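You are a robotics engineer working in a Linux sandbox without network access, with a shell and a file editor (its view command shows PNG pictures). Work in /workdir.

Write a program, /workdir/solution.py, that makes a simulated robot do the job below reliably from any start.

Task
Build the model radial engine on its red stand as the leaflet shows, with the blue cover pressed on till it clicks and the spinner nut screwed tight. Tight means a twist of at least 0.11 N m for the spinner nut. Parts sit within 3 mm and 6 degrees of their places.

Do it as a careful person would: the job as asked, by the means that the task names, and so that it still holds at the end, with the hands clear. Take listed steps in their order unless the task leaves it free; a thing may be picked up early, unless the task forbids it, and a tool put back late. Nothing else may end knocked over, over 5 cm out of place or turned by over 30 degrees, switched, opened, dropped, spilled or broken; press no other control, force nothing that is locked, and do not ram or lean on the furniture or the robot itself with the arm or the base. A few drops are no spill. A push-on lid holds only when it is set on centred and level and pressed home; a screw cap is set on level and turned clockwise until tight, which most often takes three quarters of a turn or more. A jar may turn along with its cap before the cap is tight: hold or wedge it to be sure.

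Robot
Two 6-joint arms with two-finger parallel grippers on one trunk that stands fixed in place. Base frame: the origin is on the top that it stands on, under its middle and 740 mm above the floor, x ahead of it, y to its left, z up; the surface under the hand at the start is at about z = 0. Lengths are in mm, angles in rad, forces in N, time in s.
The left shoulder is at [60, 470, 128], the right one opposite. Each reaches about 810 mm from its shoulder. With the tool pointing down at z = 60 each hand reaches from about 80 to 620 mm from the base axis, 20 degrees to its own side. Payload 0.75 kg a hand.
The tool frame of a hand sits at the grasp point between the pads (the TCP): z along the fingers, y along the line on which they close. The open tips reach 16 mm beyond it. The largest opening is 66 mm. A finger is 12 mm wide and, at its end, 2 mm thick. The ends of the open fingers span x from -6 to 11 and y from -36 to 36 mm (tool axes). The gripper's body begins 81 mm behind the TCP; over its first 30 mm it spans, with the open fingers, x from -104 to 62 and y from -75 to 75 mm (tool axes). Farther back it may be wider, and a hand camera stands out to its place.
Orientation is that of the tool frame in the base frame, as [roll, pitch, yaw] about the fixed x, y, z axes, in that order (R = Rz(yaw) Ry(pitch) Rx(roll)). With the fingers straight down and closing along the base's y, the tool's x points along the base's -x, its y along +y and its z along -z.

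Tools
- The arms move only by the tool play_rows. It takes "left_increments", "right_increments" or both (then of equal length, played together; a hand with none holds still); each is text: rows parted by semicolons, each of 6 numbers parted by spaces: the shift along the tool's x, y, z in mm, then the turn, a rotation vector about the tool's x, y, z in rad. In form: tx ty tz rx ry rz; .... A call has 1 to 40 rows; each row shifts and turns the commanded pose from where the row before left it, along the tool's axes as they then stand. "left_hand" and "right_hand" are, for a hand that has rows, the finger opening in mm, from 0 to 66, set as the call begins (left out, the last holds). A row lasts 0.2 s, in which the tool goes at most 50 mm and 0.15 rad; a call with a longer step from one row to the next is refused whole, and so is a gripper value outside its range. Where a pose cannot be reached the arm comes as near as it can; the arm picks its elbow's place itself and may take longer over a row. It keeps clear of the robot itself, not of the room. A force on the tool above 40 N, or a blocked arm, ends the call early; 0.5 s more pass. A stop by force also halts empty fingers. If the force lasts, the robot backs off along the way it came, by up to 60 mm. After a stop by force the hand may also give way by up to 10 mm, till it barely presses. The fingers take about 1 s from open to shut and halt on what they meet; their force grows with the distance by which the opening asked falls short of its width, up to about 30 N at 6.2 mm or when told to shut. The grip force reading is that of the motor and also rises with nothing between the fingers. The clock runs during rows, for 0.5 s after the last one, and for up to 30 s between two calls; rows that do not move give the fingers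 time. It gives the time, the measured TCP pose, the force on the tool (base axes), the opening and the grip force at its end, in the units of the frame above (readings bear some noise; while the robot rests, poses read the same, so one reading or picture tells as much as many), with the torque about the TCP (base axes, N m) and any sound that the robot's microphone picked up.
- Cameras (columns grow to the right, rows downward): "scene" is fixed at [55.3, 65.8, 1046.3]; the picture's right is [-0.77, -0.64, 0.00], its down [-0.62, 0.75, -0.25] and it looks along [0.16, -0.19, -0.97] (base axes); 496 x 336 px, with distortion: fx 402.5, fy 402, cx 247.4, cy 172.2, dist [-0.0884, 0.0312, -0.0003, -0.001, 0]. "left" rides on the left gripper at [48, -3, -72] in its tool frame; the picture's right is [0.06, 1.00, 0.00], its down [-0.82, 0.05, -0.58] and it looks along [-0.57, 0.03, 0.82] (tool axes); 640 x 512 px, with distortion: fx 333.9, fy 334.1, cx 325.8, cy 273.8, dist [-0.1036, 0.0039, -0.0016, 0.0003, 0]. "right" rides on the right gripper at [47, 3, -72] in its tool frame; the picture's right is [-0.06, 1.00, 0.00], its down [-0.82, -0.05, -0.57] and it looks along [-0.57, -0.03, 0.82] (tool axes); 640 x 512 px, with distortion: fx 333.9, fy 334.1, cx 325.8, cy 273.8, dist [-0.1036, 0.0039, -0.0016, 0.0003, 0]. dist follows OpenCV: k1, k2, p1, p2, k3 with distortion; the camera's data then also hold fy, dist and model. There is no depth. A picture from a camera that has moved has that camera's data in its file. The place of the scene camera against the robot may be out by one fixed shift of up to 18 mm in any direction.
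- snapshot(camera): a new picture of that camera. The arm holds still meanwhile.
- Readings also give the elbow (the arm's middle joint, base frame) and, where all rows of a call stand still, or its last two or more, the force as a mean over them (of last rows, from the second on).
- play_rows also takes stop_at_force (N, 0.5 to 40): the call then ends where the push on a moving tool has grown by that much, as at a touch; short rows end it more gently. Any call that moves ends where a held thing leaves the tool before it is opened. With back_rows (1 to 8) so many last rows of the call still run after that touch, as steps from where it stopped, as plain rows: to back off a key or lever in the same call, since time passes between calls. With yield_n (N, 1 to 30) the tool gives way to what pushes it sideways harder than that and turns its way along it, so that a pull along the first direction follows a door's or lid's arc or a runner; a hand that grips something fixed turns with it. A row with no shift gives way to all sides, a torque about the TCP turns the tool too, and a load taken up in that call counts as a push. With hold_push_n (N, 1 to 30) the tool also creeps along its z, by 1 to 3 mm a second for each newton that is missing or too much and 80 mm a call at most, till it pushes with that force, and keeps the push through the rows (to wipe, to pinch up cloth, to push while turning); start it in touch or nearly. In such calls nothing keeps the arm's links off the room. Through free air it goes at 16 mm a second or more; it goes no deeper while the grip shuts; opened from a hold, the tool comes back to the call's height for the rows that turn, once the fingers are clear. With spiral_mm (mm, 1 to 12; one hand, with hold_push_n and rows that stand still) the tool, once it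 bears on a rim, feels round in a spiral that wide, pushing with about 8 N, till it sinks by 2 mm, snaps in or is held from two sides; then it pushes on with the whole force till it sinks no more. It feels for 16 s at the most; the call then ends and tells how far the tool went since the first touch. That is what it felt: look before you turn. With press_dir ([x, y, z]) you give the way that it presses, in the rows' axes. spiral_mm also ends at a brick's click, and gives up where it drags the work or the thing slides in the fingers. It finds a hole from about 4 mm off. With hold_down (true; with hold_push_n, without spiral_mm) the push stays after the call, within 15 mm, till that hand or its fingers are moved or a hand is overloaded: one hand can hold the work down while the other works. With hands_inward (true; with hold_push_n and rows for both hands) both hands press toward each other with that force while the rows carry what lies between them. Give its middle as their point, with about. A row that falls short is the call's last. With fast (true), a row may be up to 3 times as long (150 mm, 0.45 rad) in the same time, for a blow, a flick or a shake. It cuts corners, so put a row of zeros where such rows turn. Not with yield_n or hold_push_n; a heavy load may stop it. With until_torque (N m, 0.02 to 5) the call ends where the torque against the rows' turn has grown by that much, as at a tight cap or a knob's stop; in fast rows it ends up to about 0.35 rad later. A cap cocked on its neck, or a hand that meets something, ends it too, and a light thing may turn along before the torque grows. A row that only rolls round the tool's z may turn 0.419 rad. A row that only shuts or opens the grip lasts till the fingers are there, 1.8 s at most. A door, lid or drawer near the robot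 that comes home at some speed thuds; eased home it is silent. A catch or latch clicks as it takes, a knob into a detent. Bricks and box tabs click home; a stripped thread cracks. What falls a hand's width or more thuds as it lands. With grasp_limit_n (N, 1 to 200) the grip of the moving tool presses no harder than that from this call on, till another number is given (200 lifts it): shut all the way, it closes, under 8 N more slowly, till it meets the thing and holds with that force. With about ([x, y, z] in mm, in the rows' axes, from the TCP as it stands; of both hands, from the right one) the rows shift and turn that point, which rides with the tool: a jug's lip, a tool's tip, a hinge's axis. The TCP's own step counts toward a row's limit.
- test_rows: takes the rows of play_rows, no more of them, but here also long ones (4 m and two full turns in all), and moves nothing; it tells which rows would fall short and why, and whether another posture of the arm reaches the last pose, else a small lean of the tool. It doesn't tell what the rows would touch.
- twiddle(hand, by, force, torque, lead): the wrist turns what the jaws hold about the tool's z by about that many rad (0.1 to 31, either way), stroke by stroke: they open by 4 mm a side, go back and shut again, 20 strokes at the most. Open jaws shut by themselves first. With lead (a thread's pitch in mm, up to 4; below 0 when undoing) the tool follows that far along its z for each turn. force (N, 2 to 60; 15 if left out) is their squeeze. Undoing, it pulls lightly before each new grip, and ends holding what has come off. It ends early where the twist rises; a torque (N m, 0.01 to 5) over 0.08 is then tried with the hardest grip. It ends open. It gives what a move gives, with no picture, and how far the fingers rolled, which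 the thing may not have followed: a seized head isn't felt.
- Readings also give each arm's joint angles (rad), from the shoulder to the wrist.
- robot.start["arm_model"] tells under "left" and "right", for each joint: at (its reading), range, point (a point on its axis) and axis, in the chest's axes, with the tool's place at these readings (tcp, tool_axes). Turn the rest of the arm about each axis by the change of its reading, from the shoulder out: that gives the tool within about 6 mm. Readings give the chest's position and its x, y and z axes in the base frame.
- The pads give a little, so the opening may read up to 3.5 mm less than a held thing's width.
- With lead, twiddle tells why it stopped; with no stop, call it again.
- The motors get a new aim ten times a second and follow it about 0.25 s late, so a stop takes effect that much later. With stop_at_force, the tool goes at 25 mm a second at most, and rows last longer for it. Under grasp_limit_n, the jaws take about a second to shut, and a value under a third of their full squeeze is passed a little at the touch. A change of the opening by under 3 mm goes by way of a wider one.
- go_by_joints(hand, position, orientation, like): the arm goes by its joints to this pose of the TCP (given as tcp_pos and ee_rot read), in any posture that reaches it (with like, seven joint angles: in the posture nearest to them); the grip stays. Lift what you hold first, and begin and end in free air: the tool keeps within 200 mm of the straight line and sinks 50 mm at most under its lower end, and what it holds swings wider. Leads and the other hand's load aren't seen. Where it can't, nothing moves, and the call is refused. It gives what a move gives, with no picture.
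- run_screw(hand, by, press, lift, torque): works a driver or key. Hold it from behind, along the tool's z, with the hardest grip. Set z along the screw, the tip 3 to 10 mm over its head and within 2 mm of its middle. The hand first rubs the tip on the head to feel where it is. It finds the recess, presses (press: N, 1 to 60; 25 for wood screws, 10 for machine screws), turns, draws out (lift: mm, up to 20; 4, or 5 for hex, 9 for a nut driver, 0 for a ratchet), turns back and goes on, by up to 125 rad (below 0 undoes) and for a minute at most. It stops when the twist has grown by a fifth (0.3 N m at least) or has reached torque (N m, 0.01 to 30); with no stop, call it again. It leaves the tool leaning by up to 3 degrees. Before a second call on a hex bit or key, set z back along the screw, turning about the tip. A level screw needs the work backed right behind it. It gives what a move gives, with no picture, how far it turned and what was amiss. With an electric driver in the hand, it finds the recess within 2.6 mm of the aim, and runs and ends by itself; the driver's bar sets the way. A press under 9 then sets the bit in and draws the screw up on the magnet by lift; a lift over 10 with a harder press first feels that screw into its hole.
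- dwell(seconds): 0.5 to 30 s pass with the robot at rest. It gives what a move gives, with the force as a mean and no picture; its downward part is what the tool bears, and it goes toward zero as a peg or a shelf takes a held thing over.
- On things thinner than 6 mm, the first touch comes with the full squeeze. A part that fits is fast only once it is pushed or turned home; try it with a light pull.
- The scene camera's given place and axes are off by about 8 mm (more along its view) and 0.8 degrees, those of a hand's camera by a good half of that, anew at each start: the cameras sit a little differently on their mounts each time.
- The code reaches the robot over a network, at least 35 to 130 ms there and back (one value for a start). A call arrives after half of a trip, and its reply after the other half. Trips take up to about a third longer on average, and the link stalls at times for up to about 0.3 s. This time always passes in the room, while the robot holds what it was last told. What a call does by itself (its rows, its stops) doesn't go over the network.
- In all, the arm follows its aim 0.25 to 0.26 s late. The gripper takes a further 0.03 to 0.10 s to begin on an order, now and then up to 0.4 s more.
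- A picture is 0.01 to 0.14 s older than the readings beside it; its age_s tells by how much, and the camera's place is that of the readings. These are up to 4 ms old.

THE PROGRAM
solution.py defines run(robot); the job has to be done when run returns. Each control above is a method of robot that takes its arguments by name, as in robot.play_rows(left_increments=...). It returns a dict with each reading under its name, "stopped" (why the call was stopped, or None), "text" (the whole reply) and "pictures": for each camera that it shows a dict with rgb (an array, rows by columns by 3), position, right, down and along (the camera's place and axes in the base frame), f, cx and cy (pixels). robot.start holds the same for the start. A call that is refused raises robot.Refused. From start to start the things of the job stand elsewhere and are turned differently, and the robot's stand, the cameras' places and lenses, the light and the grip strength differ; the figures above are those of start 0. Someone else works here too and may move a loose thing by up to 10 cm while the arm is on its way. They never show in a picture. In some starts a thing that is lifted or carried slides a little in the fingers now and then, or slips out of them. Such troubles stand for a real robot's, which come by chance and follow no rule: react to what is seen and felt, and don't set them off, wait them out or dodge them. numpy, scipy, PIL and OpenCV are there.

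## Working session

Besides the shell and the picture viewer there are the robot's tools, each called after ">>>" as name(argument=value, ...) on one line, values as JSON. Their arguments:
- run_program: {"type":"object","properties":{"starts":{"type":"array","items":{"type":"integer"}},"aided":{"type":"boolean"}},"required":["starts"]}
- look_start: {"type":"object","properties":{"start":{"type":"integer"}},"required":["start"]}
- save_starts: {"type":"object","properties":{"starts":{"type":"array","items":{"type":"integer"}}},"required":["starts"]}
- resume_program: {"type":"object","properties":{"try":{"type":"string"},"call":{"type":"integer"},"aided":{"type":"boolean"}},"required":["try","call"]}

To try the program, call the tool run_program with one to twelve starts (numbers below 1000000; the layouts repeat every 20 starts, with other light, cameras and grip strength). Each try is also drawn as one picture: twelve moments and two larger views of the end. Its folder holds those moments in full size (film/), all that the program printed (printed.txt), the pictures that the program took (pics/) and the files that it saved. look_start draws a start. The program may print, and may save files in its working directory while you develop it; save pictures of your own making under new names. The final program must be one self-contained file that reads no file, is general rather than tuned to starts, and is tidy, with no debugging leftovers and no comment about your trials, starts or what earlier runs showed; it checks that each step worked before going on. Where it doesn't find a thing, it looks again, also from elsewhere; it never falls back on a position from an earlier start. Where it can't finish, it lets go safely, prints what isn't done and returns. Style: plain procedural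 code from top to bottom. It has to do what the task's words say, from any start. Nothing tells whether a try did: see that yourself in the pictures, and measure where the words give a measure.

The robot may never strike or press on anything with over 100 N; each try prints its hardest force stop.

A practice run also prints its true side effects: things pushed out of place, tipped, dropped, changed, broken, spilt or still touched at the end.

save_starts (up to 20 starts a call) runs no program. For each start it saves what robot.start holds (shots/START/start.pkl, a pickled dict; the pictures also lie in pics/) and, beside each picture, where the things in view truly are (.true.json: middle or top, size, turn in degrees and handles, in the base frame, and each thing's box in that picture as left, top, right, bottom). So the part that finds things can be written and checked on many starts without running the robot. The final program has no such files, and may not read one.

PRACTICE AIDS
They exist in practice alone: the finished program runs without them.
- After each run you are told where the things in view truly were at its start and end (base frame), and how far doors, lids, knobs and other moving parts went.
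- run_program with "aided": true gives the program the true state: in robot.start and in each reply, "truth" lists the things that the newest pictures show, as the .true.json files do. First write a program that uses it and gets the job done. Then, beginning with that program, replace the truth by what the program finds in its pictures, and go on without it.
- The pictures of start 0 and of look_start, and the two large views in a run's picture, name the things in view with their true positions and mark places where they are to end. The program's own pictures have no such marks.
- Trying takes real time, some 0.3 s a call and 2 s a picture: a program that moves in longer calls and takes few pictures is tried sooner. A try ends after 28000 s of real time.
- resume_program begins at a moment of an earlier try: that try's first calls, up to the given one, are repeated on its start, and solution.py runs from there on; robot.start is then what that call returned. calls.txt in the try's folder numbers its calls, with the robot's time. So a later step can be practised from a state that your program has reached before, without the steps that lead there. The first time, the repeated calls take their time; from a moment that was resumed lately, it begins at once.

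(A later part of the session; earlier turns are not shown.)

```bash
cd /workdir; cat src/70_handle.py
```

```text
# ---------------------------------------------------------------- picking and placing

def check_in_hand(arm, pic):
    """Measure how the load sits in the fingers: much as it was gripped, unless the picture shows plainly that it has slid.
    Small round parts show their tilt poorly."""
    thing, tool = arm.load, tool_at(arm)
    thing.pose, squat = tool @ thing.gripped, thing.kind.radius < 36 and len(thing.kind.turns) > 1
    pads, sway = shift(*apply(inv(thing.gripped), PADS)), (1.5, .6, 1) if squat else (3, 4, 3)
    prior = near(thing.pose @ pads, (1, .5, 1), sway, tool)
    fits = [judged(thing, tool @ thing.in_hand, [pic], lambda T: prior(T @ pads), (4, 2.5))]
    fits += [refit(thing, pic, (2.5, .5, 3), degrees, tool, pads[:3, 3]) for degrees in [sway] * int(squat) + [(4, 8, 2.5)]]
    best = np.argmax([fit.score - doubt for fit, doubt in zip(fits, (0, .035, .12))])
    dbg('   in hand', 'SLID' * best, told(inv(tool) @ fits[best].pose, thing.gripped), '%.2f %.2f' % (fits[best].match, fits[best].colour), np.array([f.score for f in fits]), 'w', arm.width, truth_near(thing.kind, fits[best].pose))  # DBG
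    if fits[best].match > .3:
        thing.in_hand = inv(tool) @ fits[best].pose
        thing.gripped = thing.in_hand if best else thing.gripped
    thing.pose = tool @ thing.in_hand


def check_engine(pic):
    """Measure where the engine stands; it is loose on the mat. Once the cover hides the crankcase, the parts on it help."""
    names = ('cylinder', 'cover', 'housing', 'spacer') if S.parts['cover'][0].done else ()
    riders = [thing for name in names for thing in S.parts[name] if thing.done]
    flat = shift(*S.engine.pose[:2, 3]) @ turn(z=heading(S.engine.pose))
    fit = fit_shape(S.engine, flat, [pic], near(flat, (1.5, 1.5, .5), (.1, .1, 2)), count=500, riders=riders)
    if fit.match < .38:
        wide = fit_shape(S.engine, flat, [pic], near(flat, (8, 8, .5), (.1, .1, 8)), (40, 40, 28, 20, 14, 7, 4, 2.5), 500, riders=riders)
        dbg('   WIDE', told(fit.pose), told(wide.pose), '%.2f %.2f' % (fit.match, wide.match))  # DBG
        fit = wide if wide.match > fit.match + .06 else fit
    dbg('   engine', told(fit.pose), '%.2f' % fit.match, fit.points, 'grid', getattr(pic, 'grid', None))  # DBG
    if fit.match > .28:
        moved, S.engine.pose = fit.pose @ inv(S.engine.pose), fit.pose
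        for thing in S.things[1:]:
            if thing.pose is not None and not thing.held and on_stand(thing):
                thing.pose = moved @ thing.pose


def check_place(arm, thing):
    """Look at a part that should lie before the hand, and measure its pose. False if it isn't there."""
    pic = look(arm)
    if on_stand(thing):
        check_engine(pic)
        fit = refit(thing, pic, (1.2, 1.2, 2.5), (3, 3, 4))
    else:
        sway = 2 if levelled(thing.kind, thing.pose)[1] else 5
        fit = refit(thing, pic, (4, 4, .8), (sway, sway, 8))
    dbg('   place', thing.kind.name, told(fit.pose), 'moved', told(fit.pose, thing.pose), '%.2f %.2f' % (fit.match, fit.colour), truth_near(thing.kind, fit.pose))  # DBG
    if fit.good:
        thing.pose = fit.pose @ turn(z=-heading(inv(thing.pose) @ fit.pose) * (len(thing.kind.turns) > 2))
    return fit.good


def reach_round(arm, T):
    """Bring the open fingers to the tool pose T, along their own direction. False if they don't get there."""
    glide(arm, T @ shift(z=-22), 7)
    settle(arm, T @ shift(z=-22), 1.8, 4, 2.5 * DEG, tries=2)
    glide(arm, T, 4, rest=2)
    settle(arm, T, 1.3, .8, 2.5 * DEG, tries=3)
    miss = apply(inv(T) @ tool_at(arm), FINGERTIP) - FINGERTIP
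    dbg('   at grip', miss)  # DBG
    return norm(miss) < 4


def take_hold(move):
    """Check that the part still lies there, and shut the fingers on it."""
    arm, thing = move.arm, move.thing
    thing.pose = thing.pose @ move.turn
    opening, planned = min(move.gap + ROOM_TO_TAKE, OPEN), thing.pose @ move.grip
    thing.failed.append(planned)
    take_turn(arm)
    travel(arm, joints_for(arm, planned @ shift(z=-HOVER)), opening)
    if not check_place(arm, thing):
        lose(thing)
        raise Trouble('the %s is not where it was' % thing.kind.name)
    T = thing.pose @ move.grip
    spare, expected = elbow_room(arm, np.array([T, planned]), move.gap, ROOM_TO_TAKE, thing)
    if norm((T - planned)[:3, 3]) > 8 or spare < min(expected, .6) - 1.1:
        thing.failed.pop()
        raise Trouble('the %s has shifted' % thing.kind.name)
    if not reach_round(arm, T):
        raise Trouble('the fingers did not get round the %s' % thing.kind.name)
    set_grip(arm, 0, 4, grasp_limit_n=200)
    dbg('   shut', arm.width, arm.squeeze)  # DBG
    if not move.gap - 7.5 < arm.width < move.gap + 3:
        raise Trouble('the fingers did not close on the %s' % thing.kind.name)
    tool = tool_at(arm)
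    thing.in_hand = inv(tool) @ thing.pose
    thing.in_hand[1, 3] -= apply(inv(tool) @ T, FINGERTIP)[1] - move.aside
    thing.gripped, thing.held, thing.gap, arm.load = thing.in_hand, True, arm.width, thing


def lift(arm):
    thing, tool = arm.load, tool_at(arm)
    height = lift_for(thing)
    plunge(arm, shift(z=min(height, 14)) @ tool, FINGERTIP)
    glide(arm, shift(z=height) @ tool, 6)
    check_in_hand(arm, look(arm))
    thing.failed = []


def let_go(arm):
    """Open the fingers a little and draw back. Easing off first could pull the cover from its catch."""
    thing = arm.load
    if not (thing.kind is S.kinds.cover and S.cover_fast):
        relax(arm)
    thing.pose, thing.held, arm.load = tool_at(arm) @ thing.in_hand, False, None
    set_grip(arm, thing.gap + 1 + ROOM_TO_LEAVE)
    glide(arm, tool_at(arm) @ shift(z=-HOVER), 6)


def holding_at(thing, T, height):
    """The tool pose that holds a thing so high over the pose T."""
    return shift(z=height) @ T @ inv(thing.in_hand)


def leave(arm):
    """Let go of the load on the ground, and see how it has come to lie."""
    thing = arm.load
    let_go(arm)
    thing.pose, thing.parked, thing.failed = levelled(thing.kind, rested(thing.kind, thing.pose))[0], thing.parked + 1, []
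    if not check_place(arm, thing):
        lose(thing)


def drag(arm, aside):
    """Slide the load away from what it lies hard against."""
    tool = tool_at(arm)
    glide(arm, shift(*tool[:2, 1] * 4.5 * aside, .5) @ tool, 3, free=False)
    leave(arm)


def park(arm, goal):
    thing = arm.load
    travel(arm, joints_for(arm, holding_at(thing, goal, LIFT)))
    check_in_hand(arm, look(arm))
    glide(arm, holding_at(thing, goal, 5), 6)
    settle(arm, holding_at(thing, goal, 5), 4, 3, 2.5 * DEG, tries=1)
    plunge(arm, holding_at(thing, goal, -1.5))
    leave(arm)


def sight(arm, goal):
    """Measure the load and the engine in one picture, and make sure that the load can still be seated as it is held."""
    thing, pic = arm.load, look(arm)
    check_in_hand(arm, pic)
    check_engine(pic)
    T = holding_at(thing, S.engine.pose @ goal, 0)
    if joints_for(arm, T)[2] < .45 or clearance(arm, T, thing.gap + 1, but=[thing]) < -2.5:
        raise Trouble('the %s has slid too far in the fingers' % thing.kind.name)


def off_seat(arm, goal):
    """Where the load's leading point is, against where it has to end."""
    nose = arm.load.kind.nose
    return apply(tool_at(arm) @ arm.load.in_hand, nose) - apply(S.engine.pose @ goal, nose)


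def pass_gate(arm, goal, gate, across):
    """Line the load up just over a narrow place and let it in; failing that, feel around it."""
    thing = arm.load
    if off_seat(arm, goal)[2] > gate + 15:
        glide(arm, holding_at(thing, S.engine.pose @ goal, gate + 5), 4, free=False)
        sight(arm, goal)
    for aside in np.vstack([np.zeros((2, 3)), circle(.9, 0, 4), circle(1.5, 0, 5)]):
        T, nose = holding_at(thing, S.engine.pose @ goal @ shift(*aside), gate), apply(thing.in_hand, thing.kind.nose)
        rise = jacobian(arm, nose)[:, 1]
        lean = rise[3:] / rise[2] * (.7 * gate if gate < LAST_STRETCH else 0)  # the shoulder takes it back on the way down
        settle(arm, nudged(T @ shift(*nose), np.r_[0, 0, 4, lean]) @ shift(*-nose), 2.5, 2, 1.2 * DEG, nose)
        line_up(arm, nose, apply(T, nose), across)
        dbg('   over gate', off_seat(arm, goal))  # DBG
        for _ in range(2):
            if off_seat(arm, goal)[2] > gate - 3.3:
                swing(arm, nose, off_seat(arm, goal)[2] - gate + 4.5)
                dbg('   by arm', off_seat(arm, goal))  # DBG
        sight(arm, goal)
        dbg('   gate', gate, off_seat(arm, goal))  # DBG
        if off_seat(arm, goal)[2] < max(gate - 2.3, .6) or norm(off_seat(arm, goal) / [1.2, 1.2, 2.3]) < 1:
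            return
        swing(arm, nose, off_seat(arm, goal)[2] - gate - 4)
        sight(arm, goal)
    raise Trouble('the %s does not go in' % thing.kind.name)


def snap_on(arm, point):
    """Press ever harder till the cover has clicked."""
    for force in (6, 10, 15, 20, 26, 32):
        if not S.cover_fast:
            bear_down(arm, force, point, 3)
    return S.cover_fast


def insert(arm, goal):
    thing = arm.load
    travel(arm, joints_for(arm, holding_at(thing, S.engine.pose @ goal, clear_height(thing.kind))))
    sight(arm, goal)
    for gate, across in thing.kind.gates:
        pass_gate(arm, goal, gate, across)
    for attempt in range(3):
        if attempt:
            sight(arm, goal)
        if attempt or off_seat(arm, goal)[2] > LAST_STRETCH:
            glide(arm, holding_at(thing, S.engine.pose @ goal, 7), 4, free=False)
        nose = apply(thing.in_hand, thing.kind.nose)
        plunge(arm, holding_at(thing, S.engine.pose @ goal, -2), nose)
        if snap_on(arm, nose) if thing.kind is S.kinds.cover else off_seat(arm, goal)[2] < 3.3:
            break
        dbg('   STUCK', off_seat(arm, goal))  # DBG
    dbg('   down', off_seat(arm, goal))  # DBG
    let_go(arm)
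    check_seat(arm, thing, goal)
    if not thing.done:
        raise Trouble('the %s is not on its seat' % thing.kind.name)


def check_seat(arm, thing, goal):
    """Count a part as done if a picture shows it on its seat, rather than on a ledge over it or where it was left."""
    pic, fits = look(arm), []
    check_engine(pic)
    seat = S.engine.pose @ goal
    guesses = [seat] + [shift(z=gate) @ seat for gate, _ in thing.kind.gates if gate > 8]
    if thing.pose is not None and norm((thing.pose - seat)[:3, 3]) > 4:
        guesses.append(thing.pose)
    for T in guesses:
        thing.pose = T
        fits.append(refit(thing, pic, *(((.5, .5, 2.5), (3, 3, 6)) if T is seat else ((1.5, 1.5, 2.5), (5, 5, 6)))))
    fit = max(fits, key=lambda fit: fit.good + fit.score + .05 * (fit is fits[0]))
    off = inv(seat) @ fit.pose
    dbg('   ON', thing.kind.name, told(off), '%.2f %.2f' % (fit.match, fit.colour), np.array([f.score for f in fits]), truth_near(thing.kind, fit.pose))  # DBG
    slack = 2.5 if thing.kind is S.kinds.cylinder else 4
    thing.done = fit.good and norm(off[:2, 3]) < 3 and off[2, 3] < slack and tilt(off) < 12 * DEG
    thing.pose = seat if thing.done and len(thing.kind.turns) > 2 else fit.pose
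    if not fit.good:
        lose(thing)


def look_at_seat(thing, goal):
    """See whether a part that was lost over the engine has dropped onto it."""
    arm, target = nearer_arm(), apply(S.engine.pose @ goal, thing.kind.middle)
    take_turn(arm)
    options = viewpoints(arm, target, 165)
    steepness = unit((tool_at(arm, options) @ arm.mount)[:, :3, 3] - target)[:, 2]
    if go_to_best(arm, options, -np.abs(steepness - .9) - .02 * norm(options - arm.q)):
        check_seat(arm, thing, goal)


def put_aside(arm):
    """Put the load down on bare mat."""
    thing = arm.load
    thing.pose = tool_at(arm) @ thing.in_hand
    lie = max((lie for lie, _ in ways_to_lie(thing)), key=lambda lie: thing.pose[2, :3] @ lie[2, :3])
    poses = parking_places(thing, lie) @ laid(thing.kind, lie)
    cost = strain(arm, poses @ inv(thing.in_hand), LIFT)
    if on_stand(thing):
        glide(arm, shift(z=lift_for(thing)) @ tool_at(arm), 4, free=False)
    for P in poses[np.argsort(cost)][:np.isfinite(cost).sum()]:
        if clearance(arm, P @ inv(thing.in_hand), thing.gap + ROOM_TO_LEAVE, but=[thing]) > -2.5:
            return park(arm, P)


def recover():
    """After a mishap: hands empty and clear."""
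    for arm in S.arms:
        for step in (put_aside, put_aside, let_go):
            try:
                if arm.load:
                    step(arm)
            except Exception as trouble:
                dbg('CLEARING', trouble, '' if isinstance(trouble, Trouble) else __import__('traceback').format_exc())  # DBG
                print('While clearing up:', trouble)
        if clearance(arm, tool_at(arm), arm.width) < 10:
            if arm.grip < arm.width - 3:
                set_grip(arm, arm.width + ROOM_TO_LEAVE)
            back, up = tool_at(arm) @ shift(z=-HOVER), shift(z=HOVER) @ tool_at(arm)
            glide(arm, back if off_pole(arm, joints_for(arm, back)) > POLE_ROOM - 10 else up, 6)


def persist(step, *args, tries=3):
    """Do a step, and after a mishap clear up and do it again."""
    for left in reversed(range(tries)):
        try:
            return step(*args)
        except Exception as trouble:
            dbg('TROUBLE', trouble, '' if isinstance(trouble, Trouble) else __import__('traceback').format_exc())  # DBG
            recover()
            if not left:
                raise
            print('Trying again:', trouble)


def bring(name, slot):
    """Bring a loose part of this kind to its seat on the engine, by way of the mat where it needs another grip."""
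    things = [thing for thing in S.parts[name] if not thing.done]
    seat = turn(z=slot * SECTOR) @ things[0].kind.seat
    for _ in range(5):
        for thing in things:
            if thing.pose is None and thing.last is not None and norm(thing.last[:2]) < STAND_RADIUS + 30:
                look_at_seat(thing, seat)
                if thing.done:
                    return
            if thing.pose is None and (thing.last is not None or all(other.pose is None for other in things)):
                search(thing)
        found = [thing for thing in things if thing.pose is not None]
        for thing in found:
            thing.pose = levelled(thing.kind, thing.pose)[0]
        begun = [thing for thing in found if thing.parked or on_stand(thing)]
        move = plan(begun or found, seat)
        if not np.isfinite(move.cost):
            lose(move.thing)
            raise Trouble('no hand can take the %s as it lies' % move.thing.kind.name)
        dbg('MOVE', move.arm.name, move.thing.kind.name, told(move.thing.pose), 'park ' + told(move.goal) if move.parking else 'seat', '%.1f' % move.cost, 'grip', told(move.grip @ turn(y=np.pi)))  # DBG
        take_hold(move)
        if move.aside:
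            drag(move.arm, move.aside)
            continue
        lift(move.arm)
        if not move.parking:
            return insert(move.arm, move.goal)
        park(move.arm, move.goal)
    raise Trouble('the %s does not get into a grip that seats it' % things[0].kind.name)


def mount(name, slot):
    persist(bring, name, slot, tries=8)
```

```bash
cd /workdir; cat src/55_survey.py src/60_plan.py src/90_run.py
```

```text
# ---------------------------------------------------------------- calibration

MODEL_GUESS = np.r_[np.zeros(6), .015, 350, 0, 0, np.zeros(8)]
MODEL_SPREAD = np.r_[.03, .015, .015, .06, .04, .04, .008, 150, 150, 1.5, 4, 4, 5, .005, .005, .005, .004, .007]


def set_model(arm, x):
    arm.model = x
    arm.zero, arm.flex, arm.stand = x[:6], x[6], x[7:10]
    arm.mount = nudged(arm.given_mount, x[10:16])
    arm.base = shift(*arm.shoulder - arm.stand) @ turn(*x[16:]) @ shift(*-arm.shoulder)


def whitener(weight, least):
    return np.linalg.inv(np.linalg.cholesky(np.linalg.inv(weight) + np.diag(np.square(least))))


def fit_model(arm):
    """Joint zeros, flex, the stand's place and the camera's seat, from the measured camera poses."""
    q = np.array([s.q for s in arm.sightings])
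    seen = np.array([s.camera for s in arm.sightings])
    whiten = np.array([whitener(s.weight, np.r_[np.where(s.sure, .4, 30), .4, .0015, .0015, .0015]) for s in arm.sightings])

    def misfit(x):
        set_model(arm, x)
        tips = arm.tips.whiten @ difference(arm.mount @ arm.tips.pose, np.eye(4)) if arm.tips else []
        return np.r_[(whiten @ difference(seen, tool_at(arm, q) @ arm.mount)[..., None]).ravel(), tips, (x - MODEL_GUESS) / MODEL_SPREAD]

    arm.drift = np.zeros(6)
    fit = least_squares(misfit, arm.model, x_scale=MODEL_SPREAD, loss='soft_l1', f_scale=2., max_nfev=40)
    misfit(fit.x)
    if arm.tips: dbg(arm.name, 'misfit', np.sqrt(np.mean(fit.fun[:6 * len(q) + 6].reshape(-1, 6) ** 2, axis=1)).round(1), 'zero', arm.zero / DEG, 'stand', arm.stand, 'mount', arm.model[10:13])  # DBG


def learn_from(arm, pic):
    """Measure a picture's camera pose from the mat, and fit the arm's model to it. False if the mat doesn't tell it."""
    first = len(arm.sightings) < 3
    fit = camera_from_grid(pic, first)
    if fit is None or fit.share < .75:
        return False
    for reach in (200, 20) if first else (20,):
        squares, leads = squares_off(pic, fit.camera, reach)
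        fit.camera = shift(*-squares) @ fit.camera
    if leads.min() < 10 * first:
        return False
    colour = np.median(pic.rgb[green(pic) * pic.free > 0], 0)
    arm.sightings.append(Bag(q=pic.q, camera=fit.camera, weight=fit.weight, sure=leads > 45, colour=colour))
    arm.green = np.median([s.colour for s in arm.sightings], 0)
    fit_model(arm)
    return True


def learn_fingertips(arm, pictures):
    """Pin the camera's seat down by the open fingers, which stand out in the mean of many pictures."""
    mean = Bag(rgb=sum(np.float32(pic.rgb) for pic in pictures) / len(pictures), K=arm.lens.K, dist=arm.lens.dist,
               camera=arm.mount, free=np.ones(arm.lens.size, np.uint8))
    develop(arm, mean)
    fit = fit_shape(Bag(kind=S.kinds.fingertips, held=False), np.eye(4), [mean], near(np.eye(4), 2, 1), (12, 7, 4, 2.5), among=[])
    dbg('tips', difference(fit.pose, np.eye(4)) / [1, 1, 1, DEG, DEG, DEG], round(fit.match, 2), fit.points)  # DBG
    if fit.match > .3:
        arm.tips = Bag(pose=inv(arm.mount) @ fit.pose, whiten=whitener(fit.weight, [.1, .1, .1, .004, .02, .003]))
        fit_model(arm)


# ---------------------------------------------------------------- looking around

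SIGHT = np.array([-np.sin(17 * DEG), 0, np.cos(17 * DEG)])
STANCES = np.array([upright(yaw * DEG, lean * DEG) @ turn(x=roll * DEG)
                    for yaw in range(0, 360, 20) for lean in (-20, -5, 10, 25) for roll in (-20, 0, 20)])


def viewpoints(arm, target, distance):
    """Joint angles at which the hand's camera sees target from that far, clear of the fingers."""
    T = STANCES.copy()
    T[:, :3, 3] = target - T[:, :3, :3] @ (arm.mount[:3, 3] + distance * SIGHT)
    q = joints_for(arm, T)
    return q[within_reach(arm, T, q)]


def novelty(q, earlier):
    return np.min([norm((q - e) * [1, 1, 1, 1, 1, .4]) for e in earlier] + [np.full(len(q), 1.2)], 0)


def go_to_best(arm, options, merit):
    """Travel to the best of many joint angles that is free. False if none is."""
    for q in options[np.argsort(-merit)][:60]:
        if clearance(arm, tool_at(arm, q), OPEN) > 10 and route(arm, q, OPEN):
            travel(arm, q, OPEN)
            return True
    return False


def covered(arm, camera, places):
    """Which places a camera sees well, or each of many cameras."""
    to = camera[..., None, :3, 3] - places
    free = sample(past_fingers(arm, OPEN), project(arm.lens, places, camera)) > 0
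    engine = norm(places[:, :2] + to[..., :2] * (45 / to[..., 2:])) < 50
    return free & ~engine & (norm(to) < 420) & (unit(to)[..., 2] > .68)


def survey(arm, places, pictures, take, distance=300):
    """Add pictures until nearly every place is in two of them."""
    for _ in range(9):
        seen = sum((covered(arm, pic.camera, places) for pic in pictures), np.zeros(len(places)))
        want = np.maximum(2 - seen, 0) ** 2
        if want.sum() <= .1 * len(places):
            break
        options = np.vstack([viewpoints(arm, target, distance) for target in RANDOM.choice(places, 8, p=want / want.sum())])
        gain = covered(arm, tool_at(arm, options) @ arm.mount, places) @ want
        merit = gain * (.3 + novelty(options, [pic.q for pic in pictures])) / (8 + norm(options - arm.q))
        if not gain.any() or not go_to_best(arm, options, merit):
            break
        pictures.append(take(arm))
    return pictures


def work_area(arm):
    """Places on this arm's half of the table."""
    x, y = np.meshgrid(np.arange(70, 580, 25.), np.arange(-20, 430, 25.) * arm.side)
    X = np.c_[x.ravel(), y.ravel(), np.full(x.size, 15.)] - arm.stand
    return X[(off_furniture(X, arm.stand) > 10) & (norm(X[:, :2]) > STAND_RADIUS)]


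def study(arm):
    pic = snapshot(arm)
    learn_from(arm, pic)
    return pic


def get_bearings(arm):
    """Calibrate an arm on the mat while it looks over its half of the table. Gives the pictures."""
    pictures, tried = [], []
    while len(pictures) < 3:
        options = viewpoints(arm, [0, 15 * arm.side, STAND_TOP], 310)
        merit = novelty(options, tried) - .15 * norm(options - arm.q) - .8 * tilt(tool_at(arm, options))
        if len(tried) == 9 or not go_to_best(arm, options, merit):
            raise Trouble('the %s camera does not find the red stand on its mat' % arm.name)
        tried.append(arm.q)
        pic = snapshot(arm)
        if learn_from(arm, pic):
            pictures.append(pic)
    learn_fingertips(arm, survey(arm, work_area(arm), pictures, study))
    for pic in pictures:
        place_by_model(arm, pic)
        place_by_grid(arm, pic)
        develop(arm, pic)
    return pictures


def nearer_arm():
    return min(S.arms, key=lambda arm: norm((arm.shoulder - arm.stand - S.engine.pose[:3, 3])[:2]))


def take_turn(arm):
    """Get the other arm out of the way."""
    for other in S.arms:
        if other is not arm and norm(other.q - other.home) > .15:
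            travel(other, other.home)


def take_stock():
    """Calibrate both arms and find the parts."""
    pictures = []
    for arm in S.arms:
        take_turn(arm)
        pictures += get_bearings(arm)
    places = np.vstack([work_area(arm) for arm in S.arms])
    for name in ('exhaust', 'propeller', 'cover', 'ignition', 'cylinder', 'nut', 'housing', 'spacer'):
        for thing in S.parts[name]:
            thing.pose = None
        find(S.parts[name], pictures, places)
    S.views = [Bag(camera=pic.camera, K=pic.K, dist=pic.dist, names=pic.names) for pic in pictures]


def search_table(thing, middle, reach):
    """Look for a part on the table and the board, within reach of a place."""
    for arm in sorted(S.arms, key=lambda arm: norm(arm.shoulder - arm.stand - middle)):
        places = work_area(arm)
        places = places[norm((places - middle)[:, :2]) < reach]
        if thing.pose is None and len(places):
            take_turn(arm)
            pictures = survey(arm, places, [], look, 260)
            for pic in pictures:
                blank_engine(pic)
            if pictures:
                find([thing], pictures, places, odd=True)


def search_engine(thing):
    """Look for a part on the engine, from several sides."""
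    arm, pictures = nearer_arm(), []
    take_turn(arm)
    options = viewpoints(arm, S.engine.pose[:3, 3] + 65 * UP, 170 + .7 * thing.kind.radius)
    sides = unit((tool_at(arm, options) @ arm.mount)[:, :3, 3] - 65 * UP)
    merit = sides[:, 2] - .02 * norm(options - arm.q)
    while len(pictures) < 3 and go_to_best(arm, options, merit):
        pictures.append(look(arm))
        check_engine(pictures[-1])
        merit = merit - np.exp(-(norm(sides - unit(pictures[-1].camera[:3, 3] - 65 * UP)) / .5) ** 2)
    if pictures:
        find_on_engine(thing, pictures)


def search(thing):
    """Look for a part: around where it was last, on the engine if that is near there, and then all over the table."""
    if thing.last is not None:
        search_table(thing, thing.last, 130)
        if thing.pose is None and norm(thing.last[:2]) < STAND_RADIUS + thing.kind.radius + 40:
            search_engine(thing)
    search_table(thing, np.zeros(3) if thing.last is None else thing.last, np.inf)
    if thing.pose is None:
        raise Trouble('the %s is nowhere to be seen' % thing.kind.name)


def lose(thing):
    thing.last, thing.pose, thing.held, thing.failed = thing.pose[:3, 3], None, False, []


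# ---------------------------------------------------------------- planning grips

TIP = shift(*-FINGERTIP)
HOVER, LIFT, LAST_STRETCH = 40., 34., 19.
ROOM_TO_TAKE, ROOM_TO_LEAVE = 12., 7.
DETOUR = 1.5


def grip(T, gap, cost, seating=False, aside=0.):
    """A tool pose in a part's frame, given by where the fingertips come; the part's width there; how much worse than
    the best the grip is; whether it can seat the part; and how far off the part's middle the open fingers stand."""
    return T @ shift(y=aside) @ TIP, gap, cost, seating, aside


def side_grips(gap, heights, yaws=(0,)):
    return [grip(shift(z=height + 5 * abs(np.sin(lean))) @ upright(yaw, lean), gap,
                 ((lean - .1) / .7) ** 2 + 4 * yaw ** 2 + .15 * (height - heights[0]), abs(lean) < .75)
            for lean in np.arange(-50, 51, 10) * DEG for height in heights for yaw in yaws]


def toppled_grips(gap, height, leans=(62, 72, 82, 95, 110, 125, 150, 175)):
    return [grip(shift(z=height) @ upright(0, side * lean * DEG) @ shift(z=4), gap, 2) for lean in leans for side in (-1, 1)]


def blade_grips():
    """For a propeller whose hub is out of reach: near the end of a blade; or at its root, only to drag it off a wall."""
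    return [grip(shift(x, 0, z) @ upright(yaw, lean * DEG), gap, cost + z / 5, aside=aside)
            for x, z, gap, cost, aside in [(105, 2, 20.2, 3, 0)] + [(20, z, 12.4, 2, side * 4.5) for z in (3, 5, 6.5) for side in (1, -1)]
            for yaw in (0, np.pi) for lean in (-15, 0, 15)]


def ring_grips():
    """Astride the tube, leaning out to clear the shaft; less deep where the ring lies on the ground."""
    return [grip(shift(0, -56.5, 5) @ turn(x=roll * DEG) @ upright(yaw, lean * DEG) @ shift(z=depth), 10, (lean / 15) ** 2 + 6 - depth, True)
            for roll, depth in ((10, 6), (20, 6), (30, 6), (10, 4), (8, 2.5)) for yaw in (0, np.pi) for lean in (-15, 0, 15)]


def cylinder_grips():
    """Across the barrel, with the camera over the foot to seat it; and from end to end, to roll it over."""
    across = [grip(shift(-8, 0, 0) @ turn(x=roll * DEG) @ upright(yaw, lean * DEG) @ shift(z=5), 23,
                   (wrap(roll, 180) / 30) ** 2 + ((lean - 12) / 35) ** 2 + .3 * (yaw != 0), abs(roll) < 90 and abs(lean) < 40 and yaw == 0)
              for roll in (-20, -10, 0, 10, 20, 180) for yaw in (np.pi, 0) for lean in (-48, -32, -24, -16, -8, 0, 8, 16, 24, 32, 48)]
    return across + [grip(turn(x=roll * DEG) @ upright(yaw), 56.6, 1) for roll in range(0, 360, 10) for yaw in (np.pi / 2, -np.pi / 2)]


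def teach_handling(kinds):
    """For each kind: its grips, the turns that leave it the same, its seat on the engine, the point that goes
    in first, and its gates: the heights over the seat at which it meets something narrow, and how true it must be there."""
    round_about = 24
    for kind, holds, count, seat, gates in (
            (kinds.exhaust, ring_grips(), round_about, shift(z=33), [(6, .6)]),
            (kinds.cylinder, cylinder_grips(), 1, shift(53.4, 0, 57.5), [(18.5, .33)]),
            (kinds.cover, side_grips(31.8, [9.5]) + toppled_grips(63.8, 2.5, (118, 122)), round_about, shift(z=67.1), [(67.9, .9), (39.4, .35)]),
            (kinds.ignition, side_grips(44.8, [1.6]), round_about, shift(z=73.9), [(12.6, .45)]),
            (kinds.housing, side_grips(32.5, [1.5]) + toppled_grips(32.5, 3), round_about, shift(z=86.7), [(48.3, .9), (19.8, .35)]),
            (kinds.propeller, side_grips(25.5, [2.5, 5, 8], (-.25, 0, .25)) + blade_grips(), 2,
             shift(z=106.8) @ turn(z=np.pi / 2), [(28.2, .35)]),
            (kinds.spacer, side_grips(22.7, [1.4]) + toppled_grips(22.7, 4), round_about, shift(z=118.8), [(16.2, .4)]),
            (kinds.nut, side_grips(25.8, [1.5]) + toppled_grips(25.8, 5), round_about, shift(z=133.3), [(2, .35)])):
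        kind.grips = Bag(**dict(zip(('poses', 'gaps', 'costs', 'seating', 'asides'), map(np.array, zip(*holds)))))
        kind.seat, kind.gates = seat, gates
        kind.turns = np.array([turn(z=2 * np.pi * k / count) for k in range(count)])
        kind.nose = (-26.5, 0, -9) if kind is kinds.cylinder else (0, 0, 0)


def seen_free(X):
    """Whether some picture showed bare ground behind each of these points."""
    free = np.zeros(X.shape[:-1], bool)
    for pic in S.views:
        eye = pic.camera[:3, 3]
        behind = X + (X - eye) * (X[..., 2:] - MAT / 2) / (eye[2] - X[..., 2:])
        free |= colour_at(pic, X) == np.where(off_board(behind) < 0, list(COLOURS).index('mat'), list(COLOURS).index('table'))
    return free


def strain(arm, T, rise):
    """How awkward these tool poses are; infinite where the arm cannot reach them, or not from behind and above."""
    q = joints_for(arm, T)
    able = within_reach(arm, T, q) & (T[..., 2, 2] < -.45)
    for other in (T @ shift(z=-HOVER), shift(z=rise) @ T):
        able &= within_reach(arm, other, joints_for(arm, other))
    cost = (np.arccos(np.clip(-T[..., 2, 2], -1, 1)) / .9) ** 2 + 2 * np.maximum(.9 - q[..., 2], 0) + .15 * q[..., 3] ** 2
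    return np.where(able, cost, np.inf)


def elbow_room(arm, T, gap, room, thing):
    """The hand's clearance at each of these poses: on the way there, open, shut on the thing, and lifting it."""
    opening = min(gap + room, OPEN)
    stages = (T @ shift(z=-HOVER / 2), opening), (T, opening), (T, gap), (shift(z=LIFT * .7) @ T, gap)
    return np.minimum.reduce([clearance(arm, U, width, but=[thing]) for U, width in stages])


def crowding(arm, T, gap, room, thing):
    """How cramped the hand is at each of these poses; infinite where it doesn't fit."""
    spare = elbow_room(arm, T, gap, room, thing)
    return np.where(spare > -1.2, .25 * np.maximum(4.5 - spare, 0) + 6 * (spare < .6), np.inf)


def visits(arm, thing, poses, room, rise, usable=True):
    """The cost of having the hand at the thing, for each of its poses (rows) and grips (columns)."""
    holds = thing.kind.grips
    T = poses[:, None] @ holds.poses
    cost = np.where(usable, strain(arm, T, rise), np.inf)
    for gap in np.unique(holds.gaps):
        rows, columns = np.nonzero(np.isfinite(cost) & (holds.gaps == gap))
        for first in range(0, len(rows), 60):
            some = rows[first:first + 60], columns[first:first + 60]
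            cost[some] += crowding(arm, T[some], gap, room, thing)
    return cost


def taking(arm, thing):
    """Like visits, for picking the thing up. Unseen spots and grips that have failed count against."""
    kind = thing.kind
    poses = thing.pose @ kind.turns
    cost = visits(arm, thing, poses, ROOM_TO_TAKE, lift_for(thing))
    rows, columns = np.nonzero(np.isfinite(cost))
    T = poses[rows] @ kind.grips.poses[columns]
    if len(T) and not on_stand(thing):
        tips = np.array([(x, y, 16.) for x in (-2, 3, 8) for y in (-1, 1)]) * (kind.grips.gaps[columns, None, None] * [0, .5, 0] + [1, 7, 1])
        cost[rows, columns] += 1.2 * (1 - seen_free(apply(T, tips)).mean(1))
    for failed in thing.failed:
        cost[rows, columns] += 2 * np.exp(-(norm(T[:, :3, :3] - failed[:3, :3]).sum(1) / 1.2) ** 2)
    return cost


def lift_for(thing):
    """How far a thing must rise to come free of pegs, or of the engine if it is on it."""
    if not on_stand(thing):
        return LIFT
    return max(clear_height(thing.kind) + thing.kind.seat[2, 3] - thing.pose[2, 3], 10)


def clear_height(kind):
    """The height over its seat from which a part is let down."""
    return (kind.gates[0][0] if kind is S.kinds.cylinder else SHAFT_TOP - kind.seat[2, 3]) + 10


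def laid(kind, lie):
    return shift(z=-apply(lie, kind.corners)[:, 2].min()) @ lie


def parking_places(thing, lie):
    """Places and headings on the mat at which the thing could be put down, to be taken again; those seen bare come first."""
    kind = thing.kind
    x, y = np.meshgrid(np.arange(-140, 80, 30.), np.arange(-210, 211, 30.))
    spots = np.c_[x.ravel(), y.ravel(), np.full(x.size, MAT)]
    around = spots[:, None] + np.vstack([circle(r, 2) for r in np.linspace(8, 62 if 50 < kind.radius < 70 else 40, 5)])
    free = ((off_things(around + [0, 0, 10], [thing]).min(1) > 10) & (off_rests(around).min(1) > 0)
            & (norm(spots[:, :2] - S.engine.pose[:2, 3]) > STAND_RADIUS + 45))
    rank = norm(spots - [-60, 0, 0]) + 1000 * (seen_free(around).mean(1) < .97)
    places = np.array([shift(*spot) @ turn(z=yaw * DEG) for spot in spots[free][np.argsort(rank[free])]
                       for yaw in range(0, 360, 30)]).reshape(-1, 4, 4)
    X = apply(places @ laid(kind, lie), kind.skin[::len(kind.skin) // 100 + 1])
    room = np.minimum.reduce([off_things(X, [thing]), off_things(X + 36 * UP, [thing]), off_furniture(X, S.arms[0].stand), off_rests(X) + 8])
    return places[room.min(1) > 9][:144]


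def ways_to_lie(thing):
    """How a thing may be let go, and how it then lies. A toppled round part rights itself from a slant, the flat cover from a steep one."""
    kind, slant = thing.kind, min(tilt(thing.pose), 125 * DEG)
    if slant < 45 * DEG or len(kind.turns) < 3:
        return [(lie, lie) for lie in (kind.lies[::2] + kind.odd_lies[:int(slant > 120 * DEG)] if slant > 45 * DEG else kind.lies[:1])]
    if kind is S.kinds.cover:
        return [(shift(x=side * 20) @ turn(y=side * 69 * DEG), np.eye(4)) for side in (1, -1)]
    return [pair for side in (1, -1) for pair in ((turn(y=side * 32 * DEG), np.eye(4)), (turn(y=side * slant),) * 2)]


def parking_table(thing):
    """Poses at which the thing may be let go and at which it then lies, and the cost of having a hand at them, by pose, arm and grip."""
    kind, holds, poses, costs = thing.kind, thing.kind.grips, [], []
    hands = [apply(G, np.vstack([fingers(min(gap + ROOM_TO_TAKE, OPEN)), S.body])) for G, gap in zip(holds.poses, holds.gaps)]
    for lies in ways_to_lie(thing):
        lies = np.array([laid(kind, lie) for lie in lies])
        base = np.where([[apply(lie, X)[:, 2].min() > 1 for X in hands] for lie in lies], holds.costs, np.inf)
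        for place in parking_places(thing, lies[1]):
            poses.append(place @ lies)
            costs.append([strain(arm, poses[-1][:, None] @ holds.poses, LIFT) + base for arm in S.arms])
    return np.array(poses), np.array(costs)


def move_of(thing, takes, which, goal, cost, parking):
    a, g = which
    holds = thing.kind.grips
    return Bag(arm=S.arms[a], thing=thing, turn=thing.kind.turns[np.argmin(takes[a, :, g])], grip=holds.poses[g], gap=holds.gaps[g],
               aside=holds.asides[g], goal=goal, cost=cost, parking=parking)


def best_of(cost):
    return np.unravel_index(np.argmin(cost), cost.shape)


def by_parking(thing, takes, seating):
    """The best move to a parking pose from which the thing gets to its seat in at most three more; None if there is none."""
    holds, checked = thing.kind.grips, set()
    poses, at = parking_table(thing)
    for _ in range(400 * bool(len(poses))):
        via = np.full_like(at[:, :, 0], np.inf)
        for _ in range(3):
            onward = at[:, :, 1] + np.minimum(seating, via.min(0))
            via = at[:, :, 0] + onward.min((1, 2), keepdims=True) + DETOUR
        total = via + takes.min(1)
        p, *first = best_of(total)
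        if not np.isfinite(total.min()):
            break
        unchecked = {(p, 0, *first), (p, 1, *best_of(onward[p]))} - checked
        if not unchecked:
            return move_of(thing, takes, first, poses[p, 0], total.min(), True)
        for p, when, a, g in unchecked:
            at[p, a, when, g] += crowding(S.arms[a], poses[p, when] @ holds.poses[g], holds.gaps[g], ROOM_TO_TAKE, thing)
        checked |= unchecked
    return None


def plan(things, seat):
    """The best next move to bring one of these like things to a seat: straight there, or to a parking pose first."""
    kind, moves = things[0].kind, []
    goals = seat @ kind.turns
    gives = np.array([visits(arm, things[0], S.engine.pose @ goals, ROOM_TO_LEAVE, clear_height(kind), kind.grips.seating) for arm in S.arms])
    seating = gives.min(1) + kind.grips.costs
    takes = [np.array([taking(arm, thing) for arm in S.arms]) for thing in things]
    for thing, take in zip(things, takes):
        cost = take.min(1) + seating
        a, g = best_of(cost)
        moves.append(move_of(thing, take, (a, g), goals[np.argmin(gives[a, :, g])], cost[a, g], False))
    for thing, take in sorted(zip(things, takes), key=lambda pair: (pair[1] + kind.grips.costs).min()):
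        best = min(move.cost for move in moves)
        if best > seating.min() + DETOUR * (1.5 + thing.parked) and not any(move.parking for move in moves):
            moves += filter(None, [by_parking(thing, take, seating)])
    return min(moves, key=lambda move: move.cost)


STEPS = ([('exhaust', 0)] + [('cylinder', slot) for slot in (0, 1, 6, 2, 5, 3, 4)]
         + [(name, 0) for name in ('cover', 'ignition', 'housing', 'propeller', 'spacer', 'nut')])


def build():
    for name, slot in STEPS[sum(getattr(thing, 'done', 0) for thing in S.things):]:
        save_state('%s %d' % (name, slot))  # DBG
        mount(name, slot)
        if S.parts['cover'][0].done and not S.cover_fast:
            persist(press_cover)
    save_state('tighten')  # DBG
    persist(tighten)
    save_state('straighten')  # DBG
    persist(straighten)


def withdraw():
    for arm in S.arms:
        travel(arm, arm.home, OPEN)


def run(robot):
    set_up(robot)
    try:
        persist(take_stock)
        build()
        print('The engine is built.')
    except Exception as trouble:
        dbg('GIVEN UP', trouble)  # DBG
        missing = [thing.kind.name for thing in S.things[1:] if not thing.done]
        print('Not done: %s. Parts not on the engine: %s.' % (trouble, ', '.join(missing) or 'none'))
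    try:
        persist(withdraw)
    except Exception as trouble:
        print('Not done: the hands are not drawn back;', trouble)
```

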